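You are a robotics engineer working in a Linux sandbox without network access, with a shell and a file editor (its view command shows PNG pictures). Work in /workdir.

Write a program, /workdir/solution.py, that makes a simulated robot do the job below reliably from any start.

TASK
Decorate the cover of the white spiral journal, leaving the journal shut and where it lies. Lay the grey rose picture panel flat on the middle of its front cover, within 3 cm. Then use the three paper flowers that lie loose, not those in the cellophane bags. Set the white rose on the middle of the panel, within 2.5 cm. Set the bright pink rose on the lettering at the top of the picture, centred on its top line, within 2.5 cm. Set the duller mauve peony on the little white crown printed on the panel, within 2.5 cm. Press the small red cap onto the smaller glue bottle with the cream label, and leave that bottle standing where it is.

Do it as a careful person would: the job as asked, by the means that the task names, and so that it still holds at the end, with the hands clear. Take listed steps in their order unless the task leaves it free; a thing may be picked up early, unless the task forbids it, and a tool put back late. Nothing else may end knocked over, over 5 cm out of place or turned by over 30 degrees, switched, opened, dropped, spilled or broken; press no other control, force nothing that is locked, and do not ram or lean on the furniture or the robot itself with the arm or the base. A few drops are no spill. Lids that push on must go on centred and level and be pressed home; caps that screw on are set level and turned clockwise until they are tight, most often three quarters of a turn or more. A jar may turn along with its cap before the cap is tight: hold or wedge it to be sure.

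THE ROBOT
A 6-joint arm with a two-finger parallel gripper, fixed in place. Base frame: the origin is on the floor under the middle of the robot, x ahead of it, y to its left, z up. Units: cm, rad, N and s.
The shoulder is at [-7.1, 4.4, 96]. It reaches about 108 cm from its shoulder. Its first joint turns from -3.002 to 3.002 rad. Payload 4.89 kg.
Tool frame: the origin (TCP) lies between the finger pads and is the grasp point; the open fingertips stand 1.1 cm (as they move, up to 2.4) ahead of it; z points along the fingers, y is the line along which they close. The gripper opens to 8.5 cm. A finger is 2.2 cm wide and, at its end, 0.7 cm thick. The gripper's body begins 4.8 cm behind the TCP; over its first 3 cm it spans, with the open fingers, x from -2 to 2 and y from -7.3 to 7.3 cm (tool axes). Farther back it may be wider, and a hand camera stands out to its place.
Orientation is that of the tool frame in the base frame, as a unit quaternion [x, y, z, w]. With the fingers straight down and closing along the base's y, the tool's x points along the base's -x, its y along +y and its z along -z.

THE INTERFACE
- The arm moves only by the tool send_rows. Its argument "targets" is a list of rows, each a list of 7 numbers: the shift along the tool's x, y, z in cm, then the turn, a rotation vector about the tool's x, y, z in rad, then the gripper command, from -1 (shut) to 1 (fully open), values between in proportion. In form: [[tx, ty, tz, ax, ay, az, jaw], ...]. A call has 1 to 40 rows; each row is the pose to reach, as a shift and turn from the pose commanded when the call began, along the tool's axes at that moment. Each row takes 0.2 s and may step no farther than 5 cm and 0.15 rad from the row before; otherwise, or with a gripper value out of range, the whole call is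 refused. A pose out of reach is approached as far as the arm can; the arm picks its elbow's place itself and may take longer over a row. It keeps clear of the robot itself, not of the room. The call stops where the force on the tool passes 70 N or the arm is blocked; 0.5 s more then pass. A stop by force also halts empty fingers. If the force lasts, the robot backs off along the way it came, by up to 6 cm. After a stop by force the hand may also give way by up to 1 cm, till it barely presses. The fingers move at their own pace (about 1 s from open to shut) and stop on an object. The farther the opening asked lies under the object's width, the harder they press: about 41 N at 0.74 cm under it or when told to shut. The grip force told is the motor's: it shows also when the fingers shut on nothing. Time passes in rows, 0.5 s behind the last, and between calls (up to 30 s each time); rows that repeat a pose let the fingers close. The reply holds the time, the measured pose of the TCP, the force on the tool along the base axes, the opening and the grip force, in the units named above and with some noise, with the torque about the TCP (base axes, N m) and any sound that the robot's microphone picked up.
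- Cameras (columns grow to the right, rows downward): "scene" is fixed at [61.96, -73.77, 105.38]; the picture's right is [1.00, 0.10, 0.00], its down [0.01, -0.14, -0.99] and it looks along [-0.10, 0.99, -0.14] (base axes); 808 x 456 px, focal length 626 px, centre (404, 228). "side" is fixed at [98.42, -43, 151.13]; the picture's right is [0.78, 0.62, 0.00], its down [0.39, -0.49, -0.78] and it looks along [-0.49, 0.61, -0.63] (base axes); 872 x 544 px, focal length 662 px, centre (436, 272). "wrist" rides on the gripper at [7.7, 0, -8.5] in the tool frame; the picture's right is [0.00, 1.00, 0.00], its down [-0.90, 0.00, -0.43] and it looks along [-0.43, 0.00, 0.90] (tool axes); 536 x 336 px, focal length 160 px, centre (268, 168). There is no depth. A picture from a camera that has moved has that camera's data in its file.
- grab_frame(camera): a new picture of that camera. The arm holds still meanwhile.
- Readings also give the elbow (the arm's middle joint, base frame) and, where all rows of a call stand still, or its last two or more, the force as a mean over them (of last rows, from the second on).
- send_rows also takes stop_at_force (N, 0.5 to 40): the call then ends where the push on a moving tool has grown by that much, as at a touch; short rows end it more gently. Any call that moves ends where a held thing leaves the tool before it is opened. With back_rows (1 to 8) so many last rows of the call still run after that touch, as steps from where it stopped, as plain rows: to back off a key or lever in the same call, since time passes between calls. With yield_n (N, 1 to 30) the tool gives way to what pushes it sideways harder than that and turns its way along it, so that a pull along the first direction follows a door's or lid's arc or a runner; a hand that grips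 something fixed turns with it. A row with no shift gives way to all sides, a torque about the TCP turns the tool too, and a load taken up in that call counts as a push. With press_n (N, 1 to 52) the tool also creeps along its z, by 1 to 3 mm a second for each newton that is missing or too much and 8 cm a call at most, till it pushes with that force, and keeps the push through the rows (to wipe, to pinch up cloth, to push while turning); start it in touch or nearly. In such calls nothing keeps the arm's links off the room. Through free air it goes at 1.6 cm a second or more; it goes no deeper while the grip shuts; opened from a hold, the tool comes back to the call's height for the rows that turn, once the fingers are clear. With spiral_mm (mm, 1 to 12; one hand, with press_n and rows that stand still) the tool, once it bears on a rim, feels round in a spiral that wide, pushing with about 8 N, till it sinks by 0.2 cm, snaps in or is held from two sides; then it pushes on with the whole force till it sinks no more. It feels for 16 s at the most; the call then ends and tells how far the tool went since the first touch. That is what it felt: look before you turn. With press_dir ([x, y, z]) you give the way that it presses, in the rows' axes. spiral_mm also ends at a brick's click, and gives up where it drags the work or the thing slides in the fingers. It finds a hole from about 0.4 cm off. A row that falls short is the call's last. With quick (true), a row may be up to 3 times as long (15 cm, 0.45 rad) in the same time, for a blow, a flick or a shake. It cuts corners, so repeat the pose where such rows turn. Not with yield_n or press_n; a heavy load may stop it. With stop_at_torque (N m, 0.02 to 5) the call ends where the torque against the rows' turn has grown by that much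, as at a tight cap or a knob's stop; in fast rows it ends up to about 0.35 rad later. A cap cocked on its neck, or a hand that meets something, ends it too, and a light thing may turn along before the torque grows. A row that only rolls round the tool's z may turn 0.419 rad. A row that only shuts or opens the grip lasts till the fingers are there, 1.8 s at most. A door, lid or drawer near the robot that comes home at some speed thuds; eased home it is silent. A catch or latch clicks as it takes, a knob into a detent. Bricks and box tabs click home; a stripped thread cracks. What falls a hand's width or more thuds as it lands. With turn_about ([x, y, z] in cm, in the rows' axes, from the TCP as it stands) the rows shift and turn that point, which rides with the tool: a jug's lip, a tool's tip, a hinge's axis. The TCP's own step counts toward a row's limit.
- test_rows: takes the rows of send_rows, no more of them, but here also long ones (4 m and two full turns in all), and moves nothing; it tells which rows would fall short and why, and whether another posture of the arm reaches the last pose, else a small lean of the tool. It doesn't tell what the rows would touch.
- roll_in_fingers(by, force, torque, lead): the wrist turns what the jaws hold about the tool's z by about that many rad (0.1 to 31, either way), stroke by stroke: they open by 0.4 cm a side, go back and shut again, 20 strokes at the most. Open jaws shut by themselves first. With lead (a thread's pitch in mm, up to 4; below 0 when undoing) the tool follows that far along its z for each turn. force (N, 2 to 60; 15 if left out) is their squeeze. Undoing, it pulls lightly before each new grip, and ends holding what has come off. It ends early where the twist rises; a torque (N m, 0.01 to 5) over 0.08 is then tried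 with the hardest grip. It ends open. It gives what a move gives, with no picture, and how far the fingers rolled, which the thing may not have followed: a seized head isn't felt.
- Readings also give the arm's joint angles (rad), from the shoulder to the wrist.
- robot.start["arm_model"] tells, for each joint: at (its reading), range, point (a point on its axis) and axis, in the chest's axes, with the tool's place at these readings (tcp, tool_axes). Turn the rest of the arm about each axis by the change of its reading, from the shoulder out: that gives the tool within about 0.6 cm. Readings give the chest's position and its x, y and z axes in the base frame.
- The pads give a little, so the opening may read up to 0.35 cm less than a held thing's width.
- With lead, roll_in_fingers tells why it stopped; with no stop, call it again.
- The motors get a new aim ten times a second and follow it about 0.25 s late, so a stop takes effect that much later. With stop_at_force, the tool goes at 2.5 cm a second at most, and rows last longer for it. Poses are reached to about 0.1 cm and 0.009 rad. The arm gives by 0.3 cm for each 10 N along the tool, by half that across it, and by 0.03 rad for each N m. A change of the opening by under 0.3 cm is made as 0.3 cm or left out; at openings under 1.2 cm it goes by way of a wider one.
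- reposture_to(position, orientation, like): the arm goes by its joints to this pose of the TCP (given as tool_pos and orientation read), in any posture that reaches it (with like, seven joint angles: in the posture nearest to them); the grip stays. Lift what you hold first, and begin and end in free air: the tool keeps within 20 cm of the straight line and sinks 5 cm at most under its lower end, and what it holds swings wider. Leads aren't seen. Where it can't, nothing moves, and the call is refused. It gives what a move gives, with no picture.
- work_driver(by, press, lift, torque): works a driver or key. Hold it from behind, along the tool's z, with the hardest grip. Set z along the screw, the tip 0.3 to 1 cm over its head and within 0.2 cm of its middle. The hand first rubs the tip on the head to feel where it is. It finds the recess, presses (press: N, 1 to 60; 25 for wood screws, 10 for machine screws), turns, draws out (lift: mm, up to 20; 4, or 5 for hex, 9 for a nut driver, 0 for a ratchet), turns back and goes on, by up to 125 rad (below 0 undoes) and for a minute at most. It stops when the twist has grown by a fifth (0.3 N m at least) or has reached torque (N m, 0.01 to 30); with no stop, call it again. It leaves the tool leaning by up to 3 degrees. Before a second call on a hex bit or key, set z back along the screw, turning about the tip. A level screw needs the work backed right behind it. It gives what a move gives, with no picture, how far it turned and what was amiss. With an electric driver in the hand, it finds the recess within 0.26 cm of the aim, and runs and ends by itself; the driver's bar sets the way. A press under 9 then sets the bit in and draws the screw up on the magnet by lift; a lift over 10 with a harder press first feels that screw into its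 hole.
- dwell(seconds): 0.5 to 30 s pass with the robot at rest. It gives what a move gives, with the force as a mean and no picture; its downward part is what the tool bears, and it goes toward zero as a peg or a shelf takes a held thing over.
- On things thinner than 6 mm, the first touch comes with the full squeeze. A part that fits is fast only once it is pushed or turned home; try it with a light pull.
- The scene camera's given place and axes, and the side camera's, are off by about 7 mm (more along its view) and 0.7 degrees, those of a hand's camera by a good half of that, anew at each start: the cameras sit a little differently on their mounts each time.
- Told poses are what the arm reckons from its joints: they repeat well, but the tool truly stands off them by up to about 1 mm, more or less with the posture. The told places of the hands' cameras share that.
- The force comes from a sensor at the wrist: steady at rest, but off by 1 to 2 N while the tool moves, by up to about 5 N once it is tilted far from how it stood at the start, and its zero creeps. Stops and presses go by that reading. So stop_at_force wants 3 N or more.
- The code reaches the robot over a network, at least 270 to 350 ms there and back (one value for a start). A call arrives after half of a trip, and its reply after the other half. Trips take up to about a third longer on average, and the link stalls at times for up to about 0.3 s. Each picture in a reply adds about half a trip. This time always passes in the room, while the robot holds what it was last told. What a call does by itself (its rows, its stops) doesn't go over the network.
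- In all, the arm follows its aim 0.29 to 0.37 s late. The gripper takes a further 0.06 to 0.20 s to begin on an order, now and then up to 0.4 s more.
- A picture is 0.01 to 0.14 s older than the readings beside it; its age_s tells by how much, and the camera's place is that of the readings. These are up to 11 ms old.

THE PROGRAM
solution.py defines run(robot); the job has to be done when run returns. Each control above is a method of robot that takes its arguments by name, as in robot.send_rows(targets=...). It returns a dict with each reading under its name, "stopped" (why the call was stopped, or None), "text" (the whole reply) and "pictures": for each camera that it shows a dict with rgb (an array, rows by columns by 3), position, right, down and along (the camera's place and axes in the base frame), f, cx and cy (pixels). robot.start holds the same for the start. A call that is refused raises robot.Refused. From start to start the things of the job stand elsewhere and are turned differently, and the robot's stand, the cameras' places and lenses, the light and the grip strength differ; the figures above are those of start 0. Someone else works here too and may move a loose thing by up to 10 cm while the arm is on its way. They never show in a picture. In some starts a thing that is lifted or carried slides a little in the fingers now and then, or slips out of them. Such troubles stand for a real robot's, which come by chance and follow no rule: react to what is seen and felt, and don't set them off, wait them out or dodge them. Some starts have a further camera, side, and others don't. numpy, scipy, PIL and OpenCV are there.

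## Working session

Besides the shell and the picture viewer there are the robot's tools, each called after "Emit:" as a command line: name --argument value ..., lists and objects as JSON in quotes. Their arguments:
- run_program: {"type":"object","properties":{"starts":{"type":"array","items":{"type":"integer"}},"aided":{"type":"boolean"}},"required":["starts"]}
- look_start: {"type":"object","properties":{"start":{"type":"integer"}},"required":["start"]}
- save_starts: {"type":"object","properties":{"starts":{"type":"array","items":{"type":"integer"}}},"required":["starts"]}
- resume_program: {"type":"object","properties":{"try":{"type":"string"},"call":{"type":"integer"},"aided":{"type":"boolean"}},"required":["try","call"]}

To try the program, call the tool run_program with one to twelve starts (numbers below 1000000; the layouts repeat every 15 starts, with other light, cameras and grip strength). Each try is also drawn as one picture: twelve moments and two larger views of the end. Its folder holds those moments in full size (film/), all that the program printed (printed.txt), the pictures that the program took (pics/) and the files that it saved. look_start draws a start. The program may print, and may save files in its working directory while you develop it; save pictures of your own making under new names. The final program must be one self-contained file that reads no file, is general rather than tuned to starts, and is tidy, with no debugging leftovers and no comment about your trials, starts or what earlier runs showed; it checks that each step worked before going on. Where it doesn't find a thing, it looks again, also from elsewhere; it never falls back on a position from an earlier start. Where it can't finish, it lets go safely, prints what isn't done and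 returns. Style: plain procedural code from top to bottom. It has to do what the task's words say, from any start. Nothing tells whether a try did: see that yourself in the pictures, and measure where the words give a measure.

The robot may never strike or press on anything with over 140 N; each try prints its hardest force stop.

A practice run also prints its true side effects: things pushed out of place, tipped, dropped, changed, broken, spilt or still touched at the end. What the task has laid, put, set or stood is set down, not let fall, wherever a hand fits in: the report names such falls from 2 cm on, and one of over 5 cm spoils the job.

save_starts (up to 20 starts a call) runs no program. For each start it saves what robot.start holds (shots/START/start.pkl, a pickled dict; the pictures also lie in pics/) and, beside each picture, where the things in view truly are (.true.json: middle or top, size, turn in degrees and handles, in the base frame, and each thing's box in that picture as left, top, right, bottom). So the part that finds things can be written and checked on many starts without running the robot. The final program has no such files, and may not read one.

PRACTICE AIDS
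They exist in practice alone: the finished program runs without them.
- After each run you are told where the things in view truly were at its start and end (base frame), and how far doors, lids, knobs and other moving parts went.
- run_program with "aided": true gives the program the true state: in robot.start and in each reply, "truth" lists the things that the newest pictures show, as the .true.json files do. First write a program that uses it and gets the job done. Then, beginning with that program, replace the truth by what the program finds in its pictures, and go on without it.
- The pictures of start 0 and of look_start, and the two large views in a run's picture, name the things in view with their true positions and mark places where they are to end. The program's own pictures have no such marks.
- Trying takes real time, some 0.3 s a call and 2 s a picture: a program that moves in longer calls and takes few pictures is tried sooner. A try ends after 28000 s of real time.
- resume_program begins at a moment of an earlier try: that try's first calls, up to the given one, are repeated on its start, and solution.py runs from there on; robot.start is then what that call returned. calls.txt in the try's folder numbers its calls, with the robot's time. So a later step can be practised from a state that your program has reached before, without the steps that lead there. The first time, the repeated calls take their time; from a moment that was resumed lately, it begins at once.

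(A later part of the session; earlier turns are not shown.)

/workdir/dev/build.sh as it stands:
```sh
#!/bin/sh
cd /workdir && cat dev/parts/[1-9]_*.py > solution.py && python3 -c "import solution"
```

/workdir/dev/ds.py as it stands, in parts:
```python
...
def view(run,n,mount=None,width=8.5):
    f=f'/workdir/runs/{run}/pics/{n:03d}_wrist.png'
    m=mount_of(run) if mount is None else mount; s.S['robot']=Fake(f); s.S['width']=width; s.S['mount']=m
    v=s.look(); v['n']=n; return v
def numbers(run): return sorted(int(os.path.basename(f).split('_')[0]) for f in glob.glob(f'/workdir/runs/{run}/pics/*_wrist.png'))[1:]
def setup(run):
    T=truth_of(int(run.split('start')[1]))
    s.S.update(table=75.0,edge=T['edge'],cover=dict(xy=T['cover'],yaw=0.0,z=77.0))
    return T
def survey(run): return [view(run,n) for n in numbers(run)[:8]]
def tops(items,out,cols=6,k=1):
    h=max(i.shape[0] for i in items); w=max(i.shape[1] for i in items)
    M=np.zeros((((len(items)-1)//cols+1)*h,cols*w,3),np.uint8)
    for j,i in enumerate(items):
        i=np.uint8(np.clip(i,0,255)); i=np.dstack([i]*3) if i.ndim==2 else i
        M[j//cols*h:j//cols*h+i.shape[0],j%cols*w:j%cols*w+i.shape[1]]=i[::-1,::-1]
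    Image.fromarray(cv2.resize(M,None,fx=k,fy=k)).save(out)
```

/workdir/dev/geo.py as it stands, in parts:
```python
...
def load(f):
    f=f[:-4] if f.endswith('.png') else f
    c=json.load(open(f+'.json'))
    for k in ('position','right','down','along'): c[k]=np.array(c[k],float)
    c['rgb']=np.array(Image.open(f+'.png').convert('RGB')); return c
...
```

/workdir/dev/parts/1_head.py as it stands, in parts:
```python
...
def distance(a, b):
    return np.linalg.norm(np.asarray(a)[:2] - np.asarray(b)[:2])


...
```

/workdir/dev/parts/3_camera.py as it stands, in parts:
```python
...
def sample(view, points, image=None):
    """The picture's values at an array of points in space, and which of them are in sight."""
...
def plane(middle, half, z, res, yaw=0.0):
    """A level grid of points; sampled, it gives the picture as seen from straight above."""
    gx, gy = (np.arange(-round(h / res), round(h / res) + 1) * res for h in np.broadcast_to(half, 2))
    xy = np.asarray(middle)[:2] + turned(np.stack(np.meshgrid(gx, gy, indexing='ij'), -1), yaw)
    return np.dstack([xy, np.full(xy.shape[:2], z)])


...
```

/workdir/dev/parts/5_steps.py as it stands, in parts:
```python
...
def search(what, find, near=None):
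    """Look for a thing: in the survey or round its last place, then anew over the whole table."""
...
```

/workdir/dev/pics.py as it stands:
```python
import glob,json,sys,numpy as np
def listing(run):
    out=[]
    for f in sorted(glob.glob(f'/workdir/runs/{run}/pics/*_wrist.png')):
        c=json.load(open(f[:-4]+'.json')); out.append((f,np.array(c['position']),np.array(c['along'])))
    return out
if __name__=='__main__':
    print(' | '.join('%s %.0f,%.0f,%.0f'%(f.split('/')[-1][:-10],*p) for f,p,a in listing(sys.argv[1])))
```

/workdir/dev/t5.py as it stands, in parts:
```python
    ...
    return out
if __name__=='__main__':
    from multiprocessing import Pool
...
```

Emit:
run_program --starts '[18,19,21,22,23,24]' --aided true

```text
start 18: the program ran to its end; ended at 451 s after 292 calls; force stops 0; side effects: none; picture: runs/018_start18/film.png
truly, at the start (base frame, cm): rose picture panel middle [44.3, 57.8, 75.1], turned -90.0 degrees; front of the white journal top [96.0, 26.2, 77.0], turned -90.0 degrees; full-blown white paper rose middle [82.9, 42.5, 76.0], turned -90.0 degrees; full-blown pink paper rose middle [83.7, 45.8, 76.0], turned -90.0 degrees; back of the picture panel, along its top edge top [49.7, 57.8, 75.0], turned 90.0 degrees; paper peony middle [68.7, 44.0, 76.0], turned -90.0 degrees; lower right corner of the picture panel top [40.7, 55.0, 75.1], turned -90.0 degrees; paper glue bottle middle [33.7, 17.9, 80.6], turned -131.0 degrees; card sheet middle [70.9, 26.1, 75.2], its own corners [[56.7, 36.8, 75.2], [57.2, 14.8, 75.2], [85.2, 15.4, 75.2], [84.6, 37.4, 75.2]], 100% lying open; white card offcut middle [57.5, 63.0, 75.0], its own corners [[57.2, 68.0, 75.0], [56.5, 58.0, 75.0], [57.9, 58.0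, 75.0], [58.6, 67.9, 75.0]], 100% lying open; black card offcut middle [61.5, 62.0, 75.0], its own corners [[59.5, 67.1, 75.0], [61.8, 56.5, 75.0], [63.5, 56.9, 75.0], [61.3, 67.5, 75.0]], 100% lying open
truly, at the end (base frame, cm): rose picture panel middle [96.0, 26.4, 77.1], turned -90.0 degrees; front of the white journal top [96.0, 26.2, 77.0], turned -90.0 degrees; full-blown white paper rose middle [96.4, 26.4, 78.0], turned -124.0 degrees; full-blown pink paper rose middle [101.0, 26.3, 78.0], turned -180.0 degrees; back of the picture panel, along its top edge top [101.4, 26.5, 77.0], turned 90.0 degrees; paper peony middle [92.7, 22.0, 78.0], turned -90.0 degrees; lower right corner of the picture panel top [92.4, 23.6, 77.2], turned -90.0 degrees; paper glue bottle middle [33.6, 17.9, 80.6], turned -131.0 degrees; red nozzle cap middle [33.6, 17.9, 85.7], turned -57.0 degrees
truly, parts that move: white journal cover turns from 0 (shut) to 180 (open) degrees: -0 at the start, -0 to -0 on the way, -0 at the end; first chipboard page of the white journal turns from 0 (shut) to 180 (open) degrees: -0 at the start, -0 to -0 on the way, -0 at the end; second chipboard page of the white journal turns from 0 (shut) to 180 (open) degrees: -0 at the start, -0 to -0 on the way, -0 at the end; third chipboard page of the white journal turns from 0 (shut) to 180 (open) degrees: -0 at the start, -0 to -0 on the way, -0 at the end; fourth chipboard page of the white journal turns from 0 (shut) to 180 (open) degrees: -0 at the start, -0 to -0 on the way, -0 at the end; fifth chipboard page of the white journal turns from 0 (shut) to 180 (open) degrees: -0 at the start, -0 to -0 on the way, -0 at the end; sixth chipboard page of the white journal turns from 0 (shut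) to 180 (open) degrees: -0 at the start, -0 to -0 on the way, -0 at the end; seventh chipboard page of the white journal turns from 0 (shut) to 180 (open) degrees: -0 at the start, -0 to -0 on the way, -0 at the end
All done.

start 19: the program ran to its end; ended at 766 s after 481 calls; force stops 3, the hardest at 70 N; side effects: black offcut was pushed out of place; white offcut was pushed out of place; picture: runs/018_start19/film.png
truly, at the start (base frame, cm): rose picture panel middle [44.6, 53.1, 75.1], turned -90.0 degrees; front of the white journal top [96.0, 21.2, 77.0], turned -90.0 degrees; full-blown white paper rose middle [82.9, 37.5, 76.0], turned -90.0 degrees; full-blown pink paper rose middle [83.7, 40.8, 76.0], turned -90.0 degrees; back of the picture panel, along its top edge top [50.0, 53.1, 75.0], turned 90.0 degrees; paper peony middle [72.9, 37.6, 76.0], turned -90.0 degrees; lower right corner of the picture panel top [41.0, 50.3, 75.1], turned -90.0 degrees; paper glue bottle middle [52.8, 13.9, 80.6], turned 124.0 degrees; white card offcut middle [57.5, 58.0, 75.0], its own corners [[57.2, 63.0, 75.0], [56.5, 53.0, 75.0], [57.9, 53.0, 75.0], [58.6, 62.9, 75.0]], 100% lying open
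truly, at the end (base frame, cm): rose picture panel middle [44.9, 52.5, 75.1], turned -74.0 degrees; front of the white journal top [96.0, 21.2, 77.0], turned -90.0 degrees; full-blown white paper rose middle [82.9, 37.5, 76.0], turned -90.0 degrees; full-blown pink paper rose middle [83.7, 40.8, 76.0], turned -90.0 degrees; back of the picture panel, along its top edge top [50.0, 54.0, 75.0], turned 106.0 degrees; paper peony middle [72.9, 37.6, 76.0], turned -90.0 degrees; lower right corner of the picture panel top [42.2, 48.8, 75.2], turned -74.0 degrees; paper glue bottle middle [52.8, 13.8, 80.6], turned 124.0 degrees; red nozzle cap middle [52.8, 13.8, 85.7], turned -74.0 degrees; card sheet middle [70.9, 21.1, 75.2], its own corners [[56.6, 31.8, 75.2], [57.2, 9.8, 75.2], [85.2, 10.4, 75.2], [84.6, 32.4, 75.2]], 100% lying open; ivory paper rosebud middle [70.6, -2.6, 75.7], turned -12.0 degrees; small pale pink paper rose middle [72.8, -2.2, 75.9], turned -120.0 degrees; small pale pink paper rose middle [74.6, -1.2, 76.4], turned 119.0 degrees; small pale pink paper rose middle [71.6, -5.1, 75.9], turned 89.0 degrees; craft mat middle [79.2, 15.9, 75.1], turned -90.0 degrees; small ivory paper rose middle [76.3, -0.4, 75.8], turned 30.0 degrees
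truly, parts that move: white journal cover turns from 0 (shut) to 180 (open) degrees: -0 at the start, -0 to -0 on the way, -0 at the end; first chipboard page of the white journal turns from 0 (shut) to 180 (open) degrees: -0 at the start, -0 to -0 on the way, -0 at the end; second chipboard page of the white journal turns from 0 (shut) to 180 (open) degrees: -0 at the start, -0 to -0 on the way, -0 at the end; third chipboard page of the white journal turns from 0 (shut) to 180 (open) degrees: -0 at the start, -0 to -0 on the way, -0 at the end; fourth chipboard page of the white journal turns from 0 (shut) to 180 (open) degrees: -0 at the start, -0 to -0 on the way, -0 at the end; fifth chipboard page of the white journal turns from 0 (shut) to 180 (open) degrees: -0 at the start, -0 to -0 on the way, -0 at the end; sixth chipboard page of the white journal turns from 0 (shut) to 180 (open) degrees: -0 at the start, -0 to -0 on the way, -0 at the end; seventh chipboard page of the white journal turns from 0 (shut) to 180 (open) degrees: -0 at the start, -0 to -0 on the way, -0 at the end
Trouble: the panel is not in the fingers
Trouble: the panel would not come to the table's edge
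Trouble: the panel would not come to the table's edge
Trouble: the panel would not come to the table's edge
Trouble: the panel would not come to the table's edge
Not done: panel, white rose, pink rose, mauve peony

start 21: the program ran to its end; ended at 513 s after 354 calls; force stops 0; side effects: none; picture: runs/018_start21/film.png
truly, at the start (base frame, cm): rose picture panel middle [41.0, 52.8, 75.1], turned -90.0 degrees; front of the white journal top [96.0, 21.2, 77.0], turned -90.0 degrees; full-blown white paper rose middle [82.9, 37.5, 76.0], turned -90.0 degrees; full-blown pink paper rose middle [83.7, 40.8, 76.0], turned -90.0 degrees; back of the picture panel, along its top edge top [46.4, 52.8, 75.0], turned 90.0 degrees; paper peony middle [64.4, 36.9, 76.0], turned -90.0 degrees; lower right corner of the picture panel top [37.4, 50.0, 75.1], turned -90.0 degrees; paper glue bottle middle [36.1, 0.0, 80.6], turned -90.0 degrees
truly, at the end (base frame, cm): rose picture panel middle [96.4, 21.5, 77.1], turned -91.0 degrees; front of the white journal top [96.0, 21.2, 77.0], turned -90.0 degrees; full-blown white paper rose middle [96.9, 21.2, 78.0], turned -127.0 degrees; full-blown pink paper rose middle [101.1, 21.5, 78.0], turned -177.0 degrees; back of the picture panel, along its top edge top [101.8, 21.4, 77.0], turned 89.0 degrees; paper peony middle [93.1, 16.9, 78.0], turned -87.0 degrees; lower right corner of the picture panel top [92.8, 18.7, 77.2], turned -91.0 degrees; paper glue bottle middle [36.1, -0.1, 80.6], turned -90.0 degrees; red nozzle cap middle [36.1, -0.1, 85.7], turned 148.0 degrees; ivory paper rosebud middle [70.6, -2.6, 75.7], turned -12.0 degrees; small pale pink paper rose middle [71.6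, -5.1, 75.9], turned 89.0 degrees; small pale pink paper rose middle [72.8, -2.2, 75.9], turned -120.0 degrees
truly, parts that move: white journal cover turns from 0 (shut) to 180 (open) degrees: -0 at the start, -0 to -0 on the way, -0 at the end; first chipboard page of the white journal turns from 0 (shut) to 180 (open) degrees: -0 at the start, -0 to -0 on the way, -0 at the end; second chipboard page of the white journal turns from 0 (shut) to 180 (open) degrees: -0 at the start, -0 to -0 on the way, -0 at the end; third chipboard page of the white journal turns from 0 (shut) to 180 (open) degrees: -0 at the start, -0 to -0 on the way, -0 at the end; fourth chipboard page of the white journal turns from 0 (shut) to 180 (open) degrees: -0 at the start, -0 to -0 on the way, -0 at the end; fifth chipboard page of the white journal turns from 0 (shut) to 180 (open) degrees: -0 at the start, -0 to -0 on the way, -0 at the end; sixth chipboard page of the white journal turns from 0 (shut) to 180 (open) degrees: -0 at the start, -0 to -0 on the way, -0 at the end; seventh chipboard page of the white journal turns from 0 (shut) to 180 (open) degrees: -0 at the start, -0 to -0 on the way, -0 at the end
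Trouble: the mauve peony is not in the fingers
All done.

start 22: the program ran to its end; ended at 638 s after 386 calls; force stops 0; side effects: none; picture: runs/018_start22/film.png
truly, at the start (base frame, cm): rose picture panel middle [40.1, 54.9, 75.1], turned -90.0 degrees; front of the white journal top [96.0, 21.2, 77.0], turned -90.0 degrees; full-blown white paper rose middle [82.9, 37.5, 76.0], turned -90.0 degrees; full-blown pink paper rose middle [83.7, 40.8, 76.0], turned -90.0 degrees; back of the picture panel, along its top edge top [45.5, 54.9, 75.0], turned 90.0 degrees; paper peony middle [92.4, 37.4, 76.0], turned -90.0 degrees; lower right corner of the picture panel top [36.5, 52.1, 75.1], turned -90.0 degrees; paper glue bottle middle [31.0, 13.0, 80.6], turned -178.0 degrees
truly, at the end (base frame, cm): rose picture panel middle [96.4, 21.4, 77.1], turned -90.0 degrees; front of the white journal top [96.0, 21.2, 77.0], turned -90.0 degrees; full-blown white paper rose middle [96.9, 21.0, 78.0], turned -128.0 degrees; full-blown pink paper rose middle [101.5, 21.4, 78.0], turned -166.0 degrees; back of the picture panel, along its top edge top [101.8, 21.4, 77.0], turned 90.0 degrees; paper peony middle [92.1, 17.0, 78.0], turned -114.0 degrees; lower right corner of the picture panel top [92.8, 18.6, 77.2], turned -90.0 degrees; paper glue bottle middle [31.1, 13.0, 80.6], turned -178.0 degrees; red nozzle cap middle [31.1, 13.0, 85.7], turned -64.0 degrees
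truly, parts that move: white journal cover turns from 0 (shut) to 180 (open) degrees: -0 at the start, -0 to -0 on the way, -0 at the end; first chipboard page of the white journal turns from 0 (shut) to 180 (open) degrees: -0 at the start, -0 to -0 on the way, -0 at the end; second chipboard page of the white journal turns from 0 (shut) to 180 (open) degrees: -0 at the start, -0 to -0 on the way, -0 at the end; third chipboard page of the white journal turns from 0 (shut) to 180 (open) degrees: -0 at the start, -0 to -0 on the way, -0 at the end; fourth chipboard page of the white journal turns from 0 (shut) to 180 (open) degrees: -0 at the start, -0 to -0 on the way, -0 at the end; fifth chipboard page of the white journal turns from 0 (shut) to 180 (open) degrees: -0 at the start, -0 to -0 on the way, -0 at the end; sixth chipboard page of the white journal turns from 0 (shut) to 180 (open) degrees: -0 at the start, -0 to -0 on the way, -0 at the end; seventh chipboard page of the white journal turns from 0 (shut) to 180 (open) degrees: -0 at the start, -0 to -0 on the way, -0 at the end
Trouble: the white rose is nowhere to be seen
Trouble: the white rose is nowhere to be seen
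All done.

start 23: the program ran to its end; ended at 518 s after 354 calls; force stops 0; side effects: none; picture: runs/018_start23/film.png
truly, at the start (base frame, cm): rose picture panel middle [38.4, 49.5, 75.1], turned -90.0 degrees; front of the white journal top [96.0, 16.2, 77.0], turned -90.0 degrees; full-blown white paper rose middle [82.9, 32.5, 76.0], turned -90.0 degrees; full-blown pink paper rose middle [83.7, 35.8, 76.0], turned -90.0 degrees; back of the picture panel, along its top edge top [43.8, 49.5, 75.0], turned 90.0 degrees; paper peony middle [66.9, 35.1, 76.0], turned -90.0 degrees; lower right corner of the picture panel top [34.8, 46.7, 75.1], turned -90.0 degrees; paper glue bottle middle [41.9, 9.1, 80.6], turned 149.0 degrees; red nozzle cap middle [49.0, -10.0, 76.4], turned -90.0 degrees; card sheet middle [70.9, 16.1, 75.2], its own corners [[56.7, 26.8, 75.2], [57.2, 4.8, 75.2], [85.2, 5.4, 75.2], [84.6, 27.4, 75.2]], 100% lying open; ivory paper rosebud middle [70.6, -7.6, 75.7], turned -12.0 degrees; small pale pink paper rose middle [72.8, -7.2, 75.9], turned -120.0 degrees; small pale pink paper rose middle [74.6, -6.2, 76.4], turned 119.0 degrees; small pale pink paper rose middle [71.6, -10.1, 75.9], turned 89.0 degrees; small ivory paper rose middle [76.3, -5.4, 75.8], turned 30.0 degrees; craft mat middle [79.2, 10.9, 75.1], turned -90.0 degrees
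truly, at the end (base frame, cm): rose picture panel middle [95.9, 16.5, 77.1], turned -89.0 degrees; front of the white journal top [96.0, 16.2, 77.0], turned -90.0 degrees; full-blown white paper rose middle [96.2, 16.5, 78.0], turned -87.0 degrees; full-blown pink paper rose middle [101.1, 16.4, 78.0], turned -167.0 degrees; back of the picture panel, along its top edge top [101.2, 16.5, 77.0], turned 91.0 degrees; paper peony middle [93.3, 12.2, 78.0], turned -63.0 degrees; lower right corner of the picture panel top [92.3, 13.6, 77.2], turned -89.0 degrees; paper glue bottle middle [42.0, 9.1, 80.6], turned 149.0 degrees; red nozzle cap middle [42.0, 9.1, 85.7], turned -73.0 degrees; card sheet middle [70.9, 16.1, 75.2], its own corners [[56.7, 26.8, 75.2], [57.2, 4.8, 75.2], [85.2, 5.4, 75.2], [84.6, 27.4, 75.2]], 100% lying open; ivory paper rosebud middle [70.6, -7.6, 75.7], turned -12.0 degrees; small pale pink paper rose middle [72.8, -7.2, 75.9], turned -120.0 degrees; small pale pink paper rose middle [71.6, -10.1, 75.9], turned 89.0 degrees; small pale pink paper rose middle [74.6, -6.2, 76.4], turned 119.0 degrees; pale pink paper rosebud middle [73.9, -9.2, 75.8], turned 155.0 degrees; small ivory paper rose middle [76.3, -5.4, 75.8], turned 30.0 degrees
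truly, parts that move: brown journal cover turns from 0 (shut) to 180 (open) degrees: -0 at the start, -0 to -0 on the way, -0 at the end; first chipboard page of the brown journal turns from 0 (shut) to 180 (open) degrees: -0 at the start, -0 to -0 on the way, -0 at the end; white journal cover turns from 0 (shut) to 180 (open) degrees: -0 at the start, -0 to -0 on the way, -0 at the end; first chipboard page of the white journal turns from 0 (shut) to 180 (open) degrees: -0 at the start, -0 to -0 on the way, -0 at the end; second chipboard page of the white journal turns from 0 (shut) to 180 (open) degrees: -0 at the start, -0 to -0 on the way, -0 at the end; third chipboard page of the white journal turns from 0 (shut) to 180 (open) degrees: -0 at the start, -0 to -0 on the way, -0 at the end; fourth chipboard page of the white journal turns from 0 (shut) to 180 (open) degrees: -0 at the start, -0 to -0 on the way, -0 at the end; fifth chipboard page of the white journal turns from 0 (shut) to 180 (open) degrees: -0 at the start, -0 to -0 on the way, -0 at the end
Trouble: the white rose is not between the fingers
Trouble: the white rose is not in the fingers
All done.

start 24: the program ran to its end; ended at 618 s after 389 calls; force stops 0; side effects: rose white broken; picture: runs/018_start24/film.png
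truly, at the start (base frame, cm): rose picture panel middle [39.7, 52.6, 75.1], turned -90.0 degrees; front of the white journal top [96.0, 21.2, 77.0], turned -90.0 degrees; full-blown white paper rose middle [84.0, 35.3, 76.0], turned 47.0 degrees; full-blown pink paper rose middle [83.7, 40.8, 76.0], turned -90.0 degrees; back of the picture panel, along its top edge top [45.1, 52.6, 75.0], turned 90.0 degrees; paper peony middle [65.0, 40.5, 76.0], turned -90.0 degrees; lower right corner of the picture panel top [36.1, 49.8, 75.1], turned -90.0 degrees; paper glue bottle middle [43.7, -5.8, 80.6], turned -21.0 degrees; red nozzle cap middle [49.0, -5.0, 76.4], turned -90.0 degrees; ivory paper rosebud middle [70.6, -2.6, 75.7], turned -12.0 degrees; small pale pink paper rose middle [72.8, -2.2, 75.9], turned -120.0 degrees; small pale pink paper rose middle [71.6, -5.1, 75.9], turned 89.0 degrees; small pale pink paper rose middle [74.6, -1.2, 76.4], turned 119.0 degrees; pale pink paper rosebud middle [73.9, -4.2, 75.8], turned 155.0 degrees; small ivory paper rose middle [76.3, -0.4, 75.8], turned 30.0 degrees; medium pale pink paper rose middle [76.0, -3.4, 76.0], turned -117.0 degrees
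truly, at the end (base frame, cm): rose picture panel middle [96.5, 21.3, 77.1], turned -91.0 degrees; front of the white journal top [96.0, 21.2, 77.0], turned -90.0 degrees; full-blown white paper rose middle [96.5, 20.9, 78.0], turned -72.0 degrees; full-blown pink paper rose middle [101.7, 21.5, 78.0], turned -169.0 degrees; back of the picture panel, along its top edge top [101.9, 21.2, 77.0], turned 89.0 degrees; paper peony middle [93.3, 16.8, 78.0], turned -86.0 degrees; lower right corner of the picture panel top [92.8, 18.5, 77.2], turned -91.0 degrees; paper glue bottle middle [43.8, -5.7, 80.6], turned -21.0 degrees; red nozzle cap middle [43.8, -5.7, 85.7], turned 51.0 degrees; gold stud middle [65.1, -12.9, 75.4], turned -90.0 degrees; ivory paper rosebud middle [70.6, -2.6, 75.7], turned -12.0 degrees; small pale pink paper rose middle [71.6, -5.1, 75.9], turned 89.0 degrees; small pale pink paper rose middle [72.8, -2.2, 75.9], turned -120.0 degrees; pale pink paper rosebud middle [73.9, -4.2, 75.8], turned 155.0 degrees; small pale pink paper rose middle [74.6, -1.2, 76.4], turned 119.0 degrees; small pale pink paper rose middle [75.0, -6.2, 75.9], turned 96.0 degrees
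truly, parts that move: white journal cover turns from 0 (shut) to 180 (open) degrees: -0 at the start, -0 to -0 on the way, -0 at the end; second chipboard page of the white journal turns from 0 (shut) to 180 (open) degrees: -0 at the start, -0 to -0 on the way, -0 at the end; third chipboard page of the white journal turns from 0 (shut) to 180 (open) degrees: -0 at the start, -0 to -0 on the way, -0 at the end; fourth chipboard page of the white journal turns from 0 (shut) to 180 (open) degrees: -0 at the start, -0 to -0 on the way, -0 at the end; fifth chipboard page of the white journal turns from 0 (shut) to 180 (open) degrees: -0 at the start, -0 to -0 on the way, -0 at the end; sixth chipboard page of the white journal turns from 0 (shut) to 180 (open) degrees: -0 at the start, -0 to -0 on the way, -0 at the end; seventh chipboard page of the white journal turns from 0 (shut) to 180 (open) degrees: -0 at the start, -0 to -0 on the way, -0 at the end; eighth chipboard page of the white journal turns from 0 (shut) to 180 (open) degrees: -0 at the start, -0 to -0 on the way, -0 at the end
Trouble: the white rose is not in the fingers
Trouble: the white rose is not in the fingers
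All done.
```

```bash
cd /workdir && cut -c1-170 runs/018_start19/dev.txt | head -60; grep -n -i "stop" runs/018_start19/calls.txt | cut -c1-200 | head
```

```text
   31 cal 1014 [ 0.18 -0.07  0.91] [0.38 0.03 0.2 ] 75.17 0.07
   31  cover [0.42, 0.44, 0.51, 0.5, 0.57, 0.55, 0.62, 0.81] [95.87 22.13] 0.2
   48  cover [0.84] [96.08 22.13] -0.5
   48  edge 28.10 0.56 [0.1  0.05]
   48   bottle 0.38 [53.2 13.8] 4.0 next 0.20
   48  panel 0.93 [44.62 52.92] 0.1
   60  panel 0.92 [44.63 53.04] 0.0
   65  panel 0.88 [44.59 53.01] 0.5
   68  touch [47.61 53.04 77.34] expected [47.63 53.04 77.53]
   68 cal 1014 [ 0.19 -0.19  1.04] [0.32 0.05 0.13] 74.98 0.075
   78  panel 0.92 [32.09 52.94] 0.6
   83  panel 0.88 [32.11 52.94] 0.8
   85  touch [35.07 52.97 77.36] expected [35.09 52.94 77.34]
   91  panel 0.92 [30.99 52.92] 0.3
  109    hold panel [24.83 51.54 75.13] 0.12 19.8 TRUE [31.0, 53.0, 75.1] yaw -90.0 tilt 0 foot 75.0
  114    hold panel [28.42 51.61 83.61] 0.12 20.1 TRUE [34.1, 52.9, 81.0] yaw -91.0 tilt 25 foot 78.0
  117 STOP [58.86 50.45 84.57] 0.0 21.7 stopped in row 11: the held thing left the tool; the commanded pose is now the measured one
  118    LOST panel [58.87 50.44 84.57] 0.0 22.6 TRUE [62.0, 51.3, 75.2] yaw -81.0 tilt 1 foot 75.0
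  118 TROUBLE the panel is not in the fingers
  138  panel 0.52 [93.72 20.81] 89.1
  148  panel 0.92 [61.87 51.23] 8.8
  153  panel 0.92 [61.9  51.29] 8.6
  158  panel 0.86 [61.86 51.27] 8.8
  161  touch [64.95 51.28 77.52] expected [64.9  51.29 77.34]
  175  panel 0.41 [31.99 59.75] -93.7
  181  panel 0.91 [44.48 51.94] 100.3
  190  panel 0.86 [44.46 51.93] 100.4
  192  touch [44.47 51.92 77.44] expected [44.48 51.94 77.34]
  204  panel 0.91 [44.45 51.89] 97.5
  211  panel 0.83 [44.59 51.91] 99.7
  214  touch [44.48 51.88 77.42] expected [44.45 51.89 77.34]
  222  panel 0.92 [44.47 52.05] 93.6
  229  panel 0.86 [44.32 52.98] -86.4
  232  touch [44.46 52.02 77.39] expected [44.47 52.05 77.34]
  241  panel 0.92 [44.56 52.3 ] 88.7
  248  panel 0.87 [44.54 53.36] -91.4
  252  panel 0.91 [44.58 52.29] 88.9
  259  panel 0.86 [44.55 53.31] -91.1
  264  panel 0.92 [44.57 52.31] 88.9
  270  panel 0.87 [44.53 53.25] -91.1
  273  touch [44.52 52.3  77.4 ] expected [44.57 52.31 77.34]
  284  panel 0.92 [44.98 52.01] 75.6
  291  panel 0.89 [45.22 53.07] -104.4
  296  panel 0.92 [44.97 52.02] 75.6
  302  panel 0.89 [45.19 53.04] -104.5
  302 TROUBLE the panel would not come to the table's edge
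  315  panel 0.52 [93.68 20.83] 88.9
  324  panel 0.92 [45.06 51.94] 75.7
  330  panel 0.92 [44.98 52.03] 75.7
  337  panel 0.89 [45.2  53.05] -104.1
  342  panel 0.92 [45.   52.04] 75.6
  348  panel 0.89 [45.17 53.06] -104.4
  353  panel 0.92 [44.96 52.01] 75.6
  360  panel 0.89 [45.18 53.03] -104.1
  364  panel 0.92 [44.98 52.03] 75.7
  371  panel 0.89 [45.2  53.04] -104.4
  376  panel 0.92 [44.96 52.03] 75.6
  382  panel 0.89 [45.18 53.05] -104.3
  387  panel 0.92 [44.97 52.04] 75.5
  394  panel 0.89 [45.18 53.03] -104.2
```

```bash
cd /workdir && cut -c1-190 runs/018_start24/dev.txt | grep -n -i -E "white|head|change|STOP" | head -60
```

```text
21:  171   white rose [([83.9, 35.2], 0.71), ([83.9, 35.1], 0.65), ([84.0, 35.2], 0.82)] of 3
22:  181    head (array([-0.  , -0.05]), 1.66, 1.0, 1.02)
23:  185    head (array([ 0.1 , -0.03]), 1.64, 0.91, 1.03)
24:  187    head (array([ 0.09, -0.01]), 1.69, 0.94, 1.03)
25:  187  grasp white rose [83.93 35.13 77.79] -9 [-0.5, 0.9, 0.4] TRUE [84.0, 35.3, 76.0] yaw 47.0 tilt 0 foot 75.2
26:  218    hold white rose [83.94 35.12 77.77] 2.4 3.4 TRUE [84.0, 35.3, 76.0] yaw 44.0 tilt 1 foot 75.2
27:  221 STOP [83.88 35.12 82.28] 2.24 0.1 stopped in row 3: the held thing left the tool; the commanded pose is now the measured one
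28:  225    LOST white rose [83.88 35.12 82.28] 2.27 0.0 TRUE [83.5, 33.9, 76.0] yaw -60.0 tilt 0 foot 75.2
29:  225 TROUBLE the white rose is not in the fingers
30:  242  change 0.11 [] far 0.11
32:  252   white rose [([83.4, 33.9], 0.64), ([83.4, 33.9], 0.79)] of 2
33:  258    head (array([-0.09, -0.09]), 1.59, 1.0, 1.02)
34:  262    head (array([ 0.22, -0.01]), 1.63, 0.78, 1.03)
35:  264    head (array([0.16, 0.05]), 1.66, 0.72, 1.03)
36:  264  grasp white rose [83.34 33.85 77.72] -3 [0.6, 0.3, -0.1] TRUE [83.5, 33.9, 76.0] yaw -60.0 tilt 0 foot 75.2
37:  281    hold white rose [83.34 33.86 77.77] 2.8 1.5 TRUE [83.5, 33.8, 76.0] yaw -60.0 tilt 1 foot 75.2
38:  289    hold white rose [83.33 33.85 82.25] 2.8 1.8 TRUE [83.5, 33.8, 80.5] yaw -60.0 tilt 1 foot 79.7
39:  292 STOP [95.61 22.09 82.65] 3.04 0.1 stopped in row 7: the held thing left the tool; the commanded pose is now the measured one
40:  296    LOST white rose [95.61 22.1  82.62] 3.04 0.1 TRUE [91.4, 26.5, 78.0] yaw -73.0 tilt 0 foot 77.1
41:  296 TROUBLE the white rose is not in the fingers
42:  315  change 0.30 [[91.8, 27.0]] far 0.30
44:  329  grasp white rose [91.86 27.04 79.76] 17 [-0.3, 0.2, 0.3] TRUE [91.4, 26.5, 78.0] yaw -73.0 tilt 0 foot 77.1
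45:  359    hold white rose [91.85 27.06 79.74] 2.24 5.5 TRUE [91.4, 26.8, 77.9] yaw -73.0 tilt 8 foot 76.8
46:  366    hold white rose [91.84 27.06 82.29] 2.24 5.2 TRUE [91.4, 26.8, 80.5] yaw -73.0 tilt 8 foot 79.4
47:  373    hold white rose [96.57 21.34 82.65] 2.24 5.9 TRUE [96.3, 21.2, 80.8] yaw -78.0 tilt 9 foot 79.7
48:  380    hold white rose [96.7  21.34 80.29] 2.24 5.5 TRUE [96.4, 21.2, 78.4] yaw -78.0 tilt 9 foot 77.3
49:  395  change 0.25 [[96.0, 20.8]] far 0.06
52:  406    head (array([-0.01, -0.05]), 1.65, 1.0, 1.21)
53:  411    head (array([-0.05, -0.21]), 1.7, 1.0, 1.23)
54:  413    head (array([-0.03, -0.28]), 1.64, 0.88, 1.3)
60:  468  change 0.43 [[101.1, 21.9]] far 0.06
63:  478    head (array([ 0.03, -0.06]), 1.51, 1.0, 1.12)
64:  483    head (array([ 0.09, -0.04]), 1.56, 1.0, 1.12)
65:  485    head (array([ 0.09, -0.01]), 1.62, 0.84, 1.12)
71:  544  change 0.36 [[94.0, 19.0]] far 0.07
```

```bash
cd /workdir/dev && cat > map.py <<'EOF'
from ds import *
def mosaic(run,V=None):
    T=setup(run); V=V or survey(run); g=s.plane((65,25),(45,50),75.1,0.1)
    num=0;den=1e-9
    for v in V:
        im,seen=s.sample(v,g); w=seen*((v['eye'][2]-75)/np.linalg.norm(g-v['eye'],axis=2)**2)**8*1e12
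        num=num+im*w[...,None]; den=den+w
    im=np.ascontiguousarray(np.uint8(255*(np.clip(num/den[...,None],0,255)/255)**0.8)[::-1,::-1])
    for x in range(20,111,10): cv2.line(im,(0,(110-x)*10),(12,(110-x)*10),(0,255,255)); cv2.putText(im,str(x),(14,(110-x)*10+4),0,0.45,(0,255,255))
    for y in range(-20,76,10): cv2.line(im,((75-y)*10,0),((75-y)*10,12),(0,255,255)); cv2.putText(im,str(y),((75-y)*10-8,26),0,0.45,(0,255,255))
    return im
if __name__=='__main__': Image.fromarray(mosaic(sys.argv[1])).save('../view/a.png')
EOF
python3 map.py 018_start19; for k in 21 22 23; do echo == $k; cut -c1-170 ../runs/018_start$k/dev.txt | grep -B3 -A3 -E "TROUBLE" | head -24; done
```

```text
== 21
  332    hold mauve peony [64.38 38.86 82.29] 2.52 0.6 TRUE [64.4, 37.0, 80.5] yaw -88.0 tilt 0 foot 79.7
  340    hold mauve peony [92.88 18.91 82.48] 2.52 0.7 TRUE [92.9, 17.1, 80.7] yaw -89.0 tilt 0 foot 79.9
  346    LOST mauve peony [92.97 19.   80.05] 2.52 0.7 TRUE [93.0, 17.2, 78.3] yaw -89.0 tilt 0 foot 77.4
  346 TROUBLE the mauve peony is not in the fingers
  370  change 0.06 [] far 0.06
  370  goal [92.96 18.87] TRUE [64.4, 37.0, 76.1] yaw -88.0 tilt 0 foot 75.2
  378   mauve peony [([64.3, 38.8], 0.57), ([64.2, 38.8], 0.83)] of 2
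== 22
  252   white rose [([99.6, 5.0], 0.29)] of 1
  285   white rose [] of 0
  320   white rose [([92.0, 0.4], 0.28)] of 1
  320 TROUBLE the white rose is nowhere to be seen
  329  change 0.13 [] far 0.11
  329  goal [96.81 21.48] TRUE [96.9, 21.0, 78.0] yaw -128.0 tilt 0 foot 77.2
  338   white rose [([99.6, 5.0], 0.24)] of 1
  372   white rose [] of 0
  404   white rose [([91.9, 0.4], 0.27)] of 1
  404 TROUBLE the white rose is nowhere to be seen
  413  change 0.24 [[96.8, 21.0]] far 0.14
  413  goal [96.81 21.48] TRUE [96.9, 21.0, 78.0] yaw -128.0 tilt 0 foot 77.2
  413   pink rose [([83.8, 40.7], 0.47), ([83.7, 40.7], 0.51), ([83.8, 40.6], 0.55)] of 3
== 23
  158   white rose [([82.8, 32.6], 0.51), ([82.8, 32.6], 0.54), ([82.8, 32.5], 0.67)] of 3
  168    head (array([-0.03, -0.1 ]), 1.68, 0.91, 1.0)
  171    head None
  171 TROUBLE the white rose is not between the fingers
  178   white rose [([82.7, 32.6], 0.55), ([82.8, 32.5], 0.59)] of 2
  182    head (array([-0.04, -0.03]), 1.67, 0.94, 1.0)
  186    head (array([-0.27, -0.58]), 1.41, 0.66, 1.02)
--
  216    hold white rose [82.73 32.57 82.23] 2.65 2.6 TRUE [82.9, 32.5, 80.4] yaw -90.0 tilt 1 foot 79.5
  218 STOP [89.39 24.51 82.47] 2.52 0.1 stopped in row 4: the held thing left the tool; the commanded pose is now the measured one
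  223    LOST white rose [89.39 24.52 82.48] 2.52 0.0 TRUE [84.7, 30.3, 76.0] yaw -82.0 tilt 0 foot 75.2
  223 TROUBLE the white rose is not in the fingers
  241  change 0.04 [] far 0.04
  241  goal [96.14 16.54] TRUE [84.7, 30.3, 76.0] yaw -82.0 tilt 0 foot 75.2
  250   white rose [([84.5, 30.3], 0.78), ([84.7, 30.3], 0.86)] of 4
```

View /workdir/view/a.png

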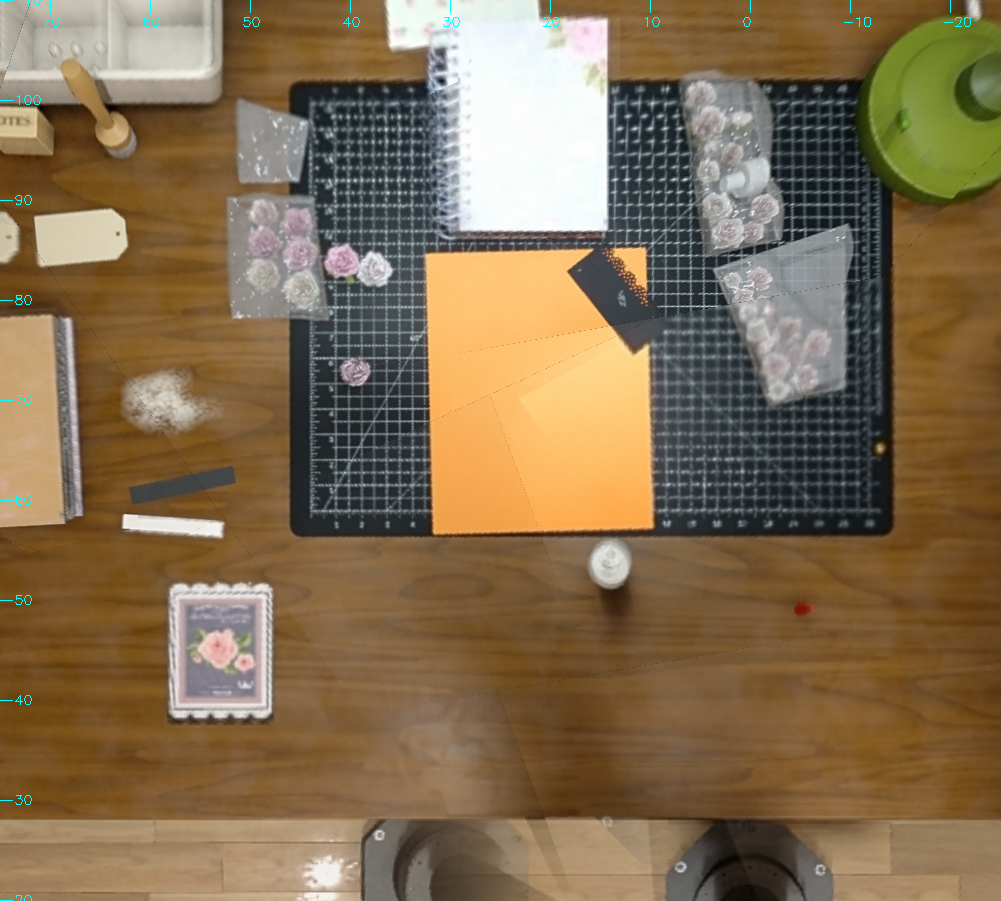

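```bash
cd /workdir && awk '{t=$0} /./ {print}' runs/018_start24/calls.txt | sed -n '112,116p' | cut -c1-200; python3 - <<'EOF'
import re
L=open('/workdir/runs/018_start24/calls.txt').read().splitlines()
print([l[:40] for l in L if 'grab' in l and re.search(r'\b(24[0-3]|31[3-6]|39[3-6]|21[7-9])\.\d',l)])
EOF
python3 dev/pics.py 018_start22 | tr '|' '\n' | grep -E " 9[3-6],2[2-5],10[0-3]" | tr '\n' '|'
cat > solution.py <<'EOF'
def run(robot):
    pass
EOF
```

```text
112 211.8 s send_rows
113 213.2 s send_rows
114 214.7 s send_rows
115 216.1 s send_rows
116 217.6 s send_rows
['117 218.0 s grab_frame', '133 243.0 s grab_frame', '134 243.5 s grab_frame', '182 315.1 s grab_frame', '183 315.7 s grab_frame', '238 395.5 s grab_frame', '239 396.1 s grab_frame']
 030 95,24,102 | 110 96,24,102 | 169 96,24,102 | 170 96,24,102 | 220 96,24,102 | 221 96,24,102 | 269 96,24,102 | 270 96,24,102 | 327 96,24,102 | 328 96,24,102 | 382 96,24,102 | 383 96,24,102 |
```

Emit:
resume_program --try "018_start24" --call 183

```text
start 24: the program ran to its end; ended at 316 s after 0 calls; force stops 0; side effects: rose white broken; full-blown white paper rose was let fall 3 cm into its place; picture: runs/019_start24/film.png
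truly, at the start (base frame, cm): rose picture panel middle [39.7, 52.6, 75.1], turned -90.0 degrees; front of the white journal top [96.0, 21.2, 77.0], turned -90.0 degrees; full-blown white paper rose middle [84.0, 35.3, 76.0], turned 47.0 degrees; full-blown pink paper rose middle [83.7, 40.8, 76.0], turned -90.0 degrees; back of the picture panel, along its top edge top [45.1, 52.6, 75.0], turned 90.0 degrees; paper peony middle [65.0, 40.5, 76.0], turned -90.0 degrees; lower right corner of the picture panel top [36.1, 49.8, 75.1], turned -90.0 degrees; paper glue bottle middle [43.7, -5.8, 80.6], turned -21.0 degrees; red nozzle cap middle [49.0, -5.0, 76.4], turned -90.0 degrees; ivory paper rosebud middle [70.6, -2.6, 75.7], turned -12.0 degrees; small pale pink paper rose middle [72.8, -2.2, 75.9], turned -120.0 degrees; small pale pink paper rose middle [71.6, -5.1, 75.9], turned 89.0 degrees; small pale pink paper rose middle [74.6, -1.2, 76.4], turned 119.0 degrees; pale pink paper rosebud middle [73.9, -4.2, 75.8], turned 155.0 degrees; small ivory paper rose middle [76.3, -0.4, 75.8], turned 30.0 degrees; medium pale pink paper rose middle [76.0, -3.4, 76.0], turned -117.0 degrees
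truly, at the end (base frame, cm): rose picture panel middle [96.5, 21.3, 77.1], turned -91.0 degrees; front of the white journal top [96.0, 21.2, 77.0], turned -90.0 degrees; full-blown white paper rose middle [91.4, 26.5, 78.0], turned -73.0 degrees; full-blown pink paper rose middle [83.7, 40.8, 76.0], turned -90.0 degrees; back of the picture panel, along its top edge top [101.9, 21.2, 77.0], turned 89.0 degrees; paper peony middle [65.0, 40.5, 76.0], turned -90.0 degrees; lower right corner of the picture panel top [92.8, 18.6, 77.2], turned -91.0 degrees; paper glue bottle middle [43.7, -5.8, 80.6], turned -21.0 degrees; white journal cover middle [96.0, 22.0, 76.9], turned to -0.0 degrees (shut 0.0, open 180.0); second chipboard page of the white journal middle [96.0, 22.2, 76.5], turned to -0.0 degrees (shut 0.0, open 180.0); third chipboard page of the white journal middle [96.0, 22.2, 76.3], turned to -0.0 degrees (shut 0.0, open 180.0); fourth chipboard page of the white journal middle [96.0, 22.2, 76.2], turned to -0.0 degrees (shut 0.0, open 180.0); fifth chipboard page of the white journal middle [96.0, 22.2, 76.0], turned to -0.0 degrees (shut 0.0, open 180.0); sixth chipboard page of the white journal middle [96.0, 22.2, 75.8], turned to -0.0 degrees (shut 0.0, open 180.0); seventh chipboard page of the white journal middle [96.0, 22.2, 75.7], turned to -0.0 degrees (shut 0.0, open 180.0); eighth chipboard page of the white journal middle [96.0, 22.2, 75.5], turned to -0.0 degrees (shut 0.0, open 180.0)
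truly, parts that move: white journal cover turns from 0 (shut) to 180 (open) degrees: -0 at the start, -0 to -0 on the way, -0 at the end; second chipboard page of the white journal turns from 0 (shut) to 180 (open) degrees: -0 at the start, -0 to -0 on the way, -0 at the end; third chipboard page of the white journal turns from 0 (shut) to 180 (open) degrees: -0 at the start, -0 to -0 on the way, -0 at the end; fourth chipboard page of the white journal turns from 0 (shut) to 180 (open) degrees: -0 at the start, -0 to -0 on the way, -0 at the end; fifth chipboard page of the white journal turns from 0 (shut) to 180 (open) degrees: -0 at the start, -0 to -0 on the way, -0 at the end; sixth chipboard page of the white journal turns from 0 (shut) to 180 (open) degrees: -0 at the start, -0 to -0 on the way, -0 at the end; seventh chipboard page of the white journal turns from 0 (shut) to 180 (open) degrees: -0 at the start, -0 to -0 on the way, -0 at the end; eighth chipboard page of the white journal turns from 0 (shut) to 180 (open) degrees: -0 at the start, -0 to -0 on the way, -0 at the end
```

```bash
cd /workdir/dev && sh build.sh && python3 - <<'EOF'
from ds import *
items=[]
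for run in ['018_start22','018_start18','018_start21','018_start23','018_start24']:
    T=setup(run); seq=[]
    for n in numbers(run):
        p=json.load(open(f'/workdir/runs/{run}/pics/{n:03d}_wrist.json'))['position']
        if s.distance(p,T['cover']+[0,2])<2.5 and 100<p[2]<104 and n>60 and (not seq or n>seq[-1]+1): seq.append(n)
    print(run,seq)
    seq=(seq[:3]+seq[-2:]) 
    for n in seq: items.append(s.sample(view(run,n),s.plane(T['cover']-[0,0.5],(8,6),77.8,0.1))[0])
tops(items,'../view/a.png',10,1.3)
EOF
```

```text
018_start22 [110, 169, 220, 269, 327, 382]
018_start18 [109, 168, 170, 228, 283]
018_start21 [108, 168, 227, 287, 345]
018_start23 [108, 176, 239, 292, 348]
018_start24 [109, 163, 216, 277, 330, 385]
```

View /workdir/view/a.png

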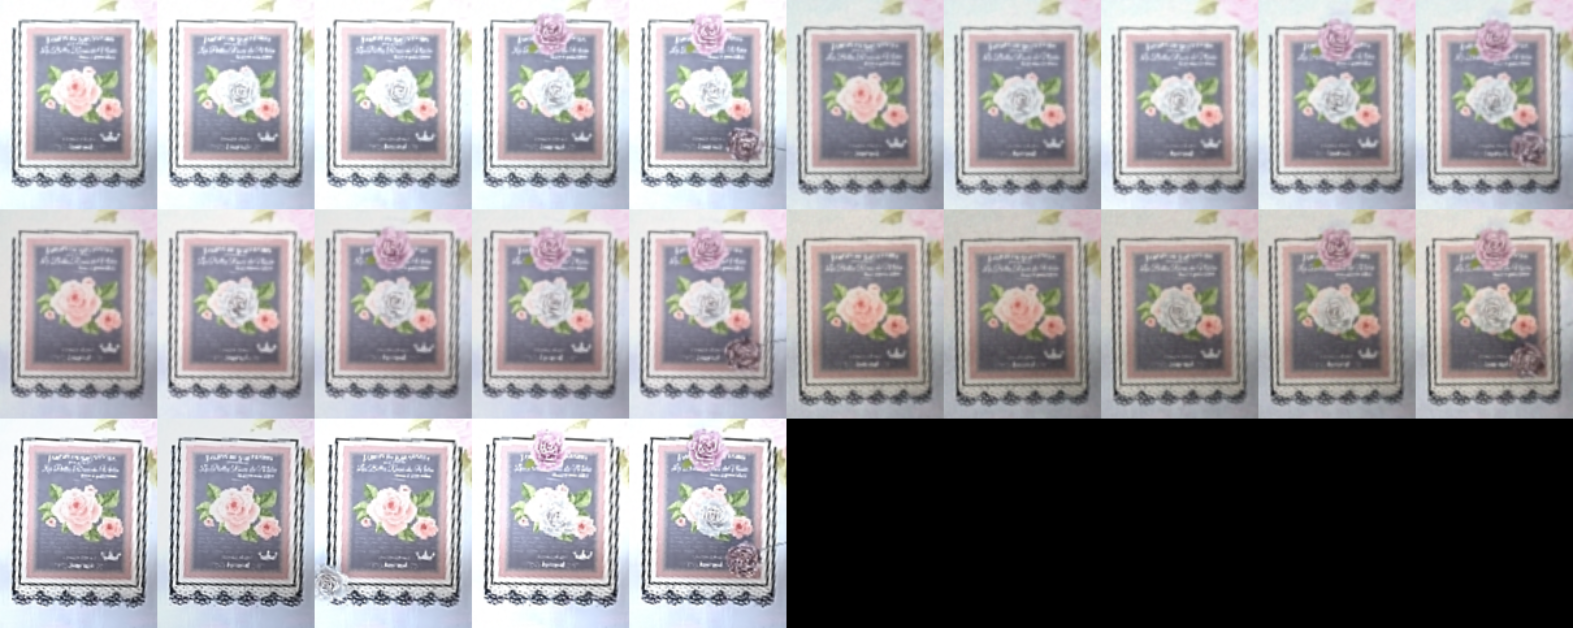

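```bash
cd /workdir && printf 'def run(robot):\n    robot.send_rows(targets=[[0,0,0,0,0,0,0.1]]*3)\n    robot.send_rows(targets=[[0,0,-4,0,0,0,0.1]])\n' > solution.py; sed -n '93,122p' runs/018_start24/calls.txt | tr '\n' ';'
```

```text
93 185.1 s send_rows;94 185.4 s grab_frame;95 187.1 s send_rows;96 187.5 s grab_frame;97 188.0 s grab_frame;98 190.0 s send_rows;99 191.4 s send_rows;100 192.9 s send_rows;101 194.3 s send_rows;102 195.7 s send_rows;103 197.2 s send_rows;104 198.6 s send_rows;105 200.0 s send_rows;106 202.0 s send_rows;107 203.5 s send_rows;108 205.0 s send_rows;109 206.6 s send_rows;110 208.9 s send_rows;111 210.4 s send_rows;112 211.8 s send_rows;113 213.2 s send_rows;114 214.7 s send_rows;115 216.1 s send_rows;116 217.6 s send_rows;117 218.0 s grab_frame;118 220.7 s send_rows;119 222.1 s send_rows;120 223.5 s send_rows;121 224.9 s send_rows;122 225.3 s grab_frame;
```

Emit:
resume_program --try "018_start24" --call 117

```text
start 24: the program ran to its end; ended at 222 s after 2 calls; force stops 0; side effects: none; picture: runs/020_start24/film.png
truly, at the start (base frame, cm): rose picture panel middle [39.7, 52.6, 75.1], turned -90.0 degrees; front of the white journal top [96.0, 21.2, 77.0], turned -90.0 degrees; full-blown white paper rose middle [84.0, 35.3, 76.0], turned 47.0 degrees; full-blown pink paper rose middle [83.7, 40.8, 76.0], turned -90.0 degrees; back of the picture panel, along its top edge top [45.1, 52.6, 75.0], turned 90.0 degrees; paper peony middle [65.0, 40.5, 76.0], turned -90.0 degrees; lower right corner of the picture panel top [36.1, 49.8, 75.1], turned -90.0 degrees; paper glue bottle middle [43.7, -5.8, 80.6], turned -21.0 degrees; red nozzle cap middle [49.0, -5.0, 76.4], turned -90.0 degrees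; ivory paper rosebud middle [70.6, -2.6, 75.7], turned -12.0 degrees; small pale pink paper rose middle [72.8, -2.2, 75.9], turned -120.0 degrees; small pale pink paper rose middle [71.6, -5.1, 75.9], turned 89.0 degrees; small pale pink paper rose middle [74.6, -1.2, 76.4], turned 119.0 degrees; pale pink paper rosebud middle [73.9, -4.2, 75.8], turned 155.0 degrees; small ivory paper rose middle [76.3, -0.4, 75.8], turned 30.0 degrees; medium pale pink paper rose middle [76.0, -3.4, 76.0], turned -117.0 degrees
truly, at the end (base frame, cm): rose picture panel middle [96.5, 21.3, 77.1], turned -91.0 degrees; front of the white journal top [96.0, 21.2, 77.0], turned -90.0 degrees; full-blown white paper rose middle [84.0, 35.3, 76.0], turned 44.0 degrees; full-blown pink paper rose middle [83.7, 40.8, 76.0], turned -90.0 degrees; back of the picture panel, along its top edge top [101.9, 21.2, 77.0], turned 89.0 degrees; paper peony middle [65.0, 40.5, 76.0], turned -90.0 degrees; lower right corner of the picture panel top [92.8, 18.6, 77.2], turned -91.0 degrees; paper glue bottle middle [43.7, -5.8, 80.6], turned -21.0 degrees; large deep pink paper rose middle [84.3, 44.8, 76.1], turned -90.0 degrees; large cream paper rose middle [81.0, 44.5, 76.1], turned -33.0 degrees; medium deep pink paper rose middle [87.3, 45.1, 76.0], turned -59.0 degrees; bag of deep pink roses middle [84.2, 47.4, 75.8]; large deep pink paper rose middle [85.3, 48.3, 75.9], turned 96.0 degrees; large cream paper rose middle [82.3, 48.4, 75.9], turned -106.0 degrees; small pale pink paper rose middle [88.2, 48.5, 75.7], turned 15.0 degrees; second chipboard page of the white journal middle [96.0, 22.2, 76.5], turned to -0.0 degrees (shut 0.0, open 180.0)
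truly, parts that move: white journal cover turns from 0 (shut) to 180 (open) degrees: -0 at the start, -0 to -0 on the way, -0 at the end; second chipboard page of the white journal turns from 0 (shut) to 180 (open) degrees: -0 at the start, -0 to -0 on the way, -0 at the end; third chipboard page of the white journal turns from 0 (shut) to 180 (open) degrees: -0 at the start, -0 to -0 on the way, -0 at the end; fourth chipboard page of the white journal turns from 0 (shut) to 180 (open) degrees: -0 at the start, -0 to -0 on the way, -0 at the end; fifth chipboard page of the white journal turns from 0 (shut) to 180 (open) degrees: -0 at the start, -0 to -0 on the way, -0 at the end; sixth chipboard page of the white journal turns from 0 (shut) to 180 (open) degrees: -0 at the start, -0 to -0 on the way, -0 at the end; seventh chipboard page of the white journal turns from 0 (shut) to 180 (open) degrees: -0 at the start, -0 to -0 on the way, -0 at the end; eighth chipboard page of the white journal turns from 0 (shut) to 180 (open) degrees: -0 at the start, -0 to -0 on the way, -0 at the end
```

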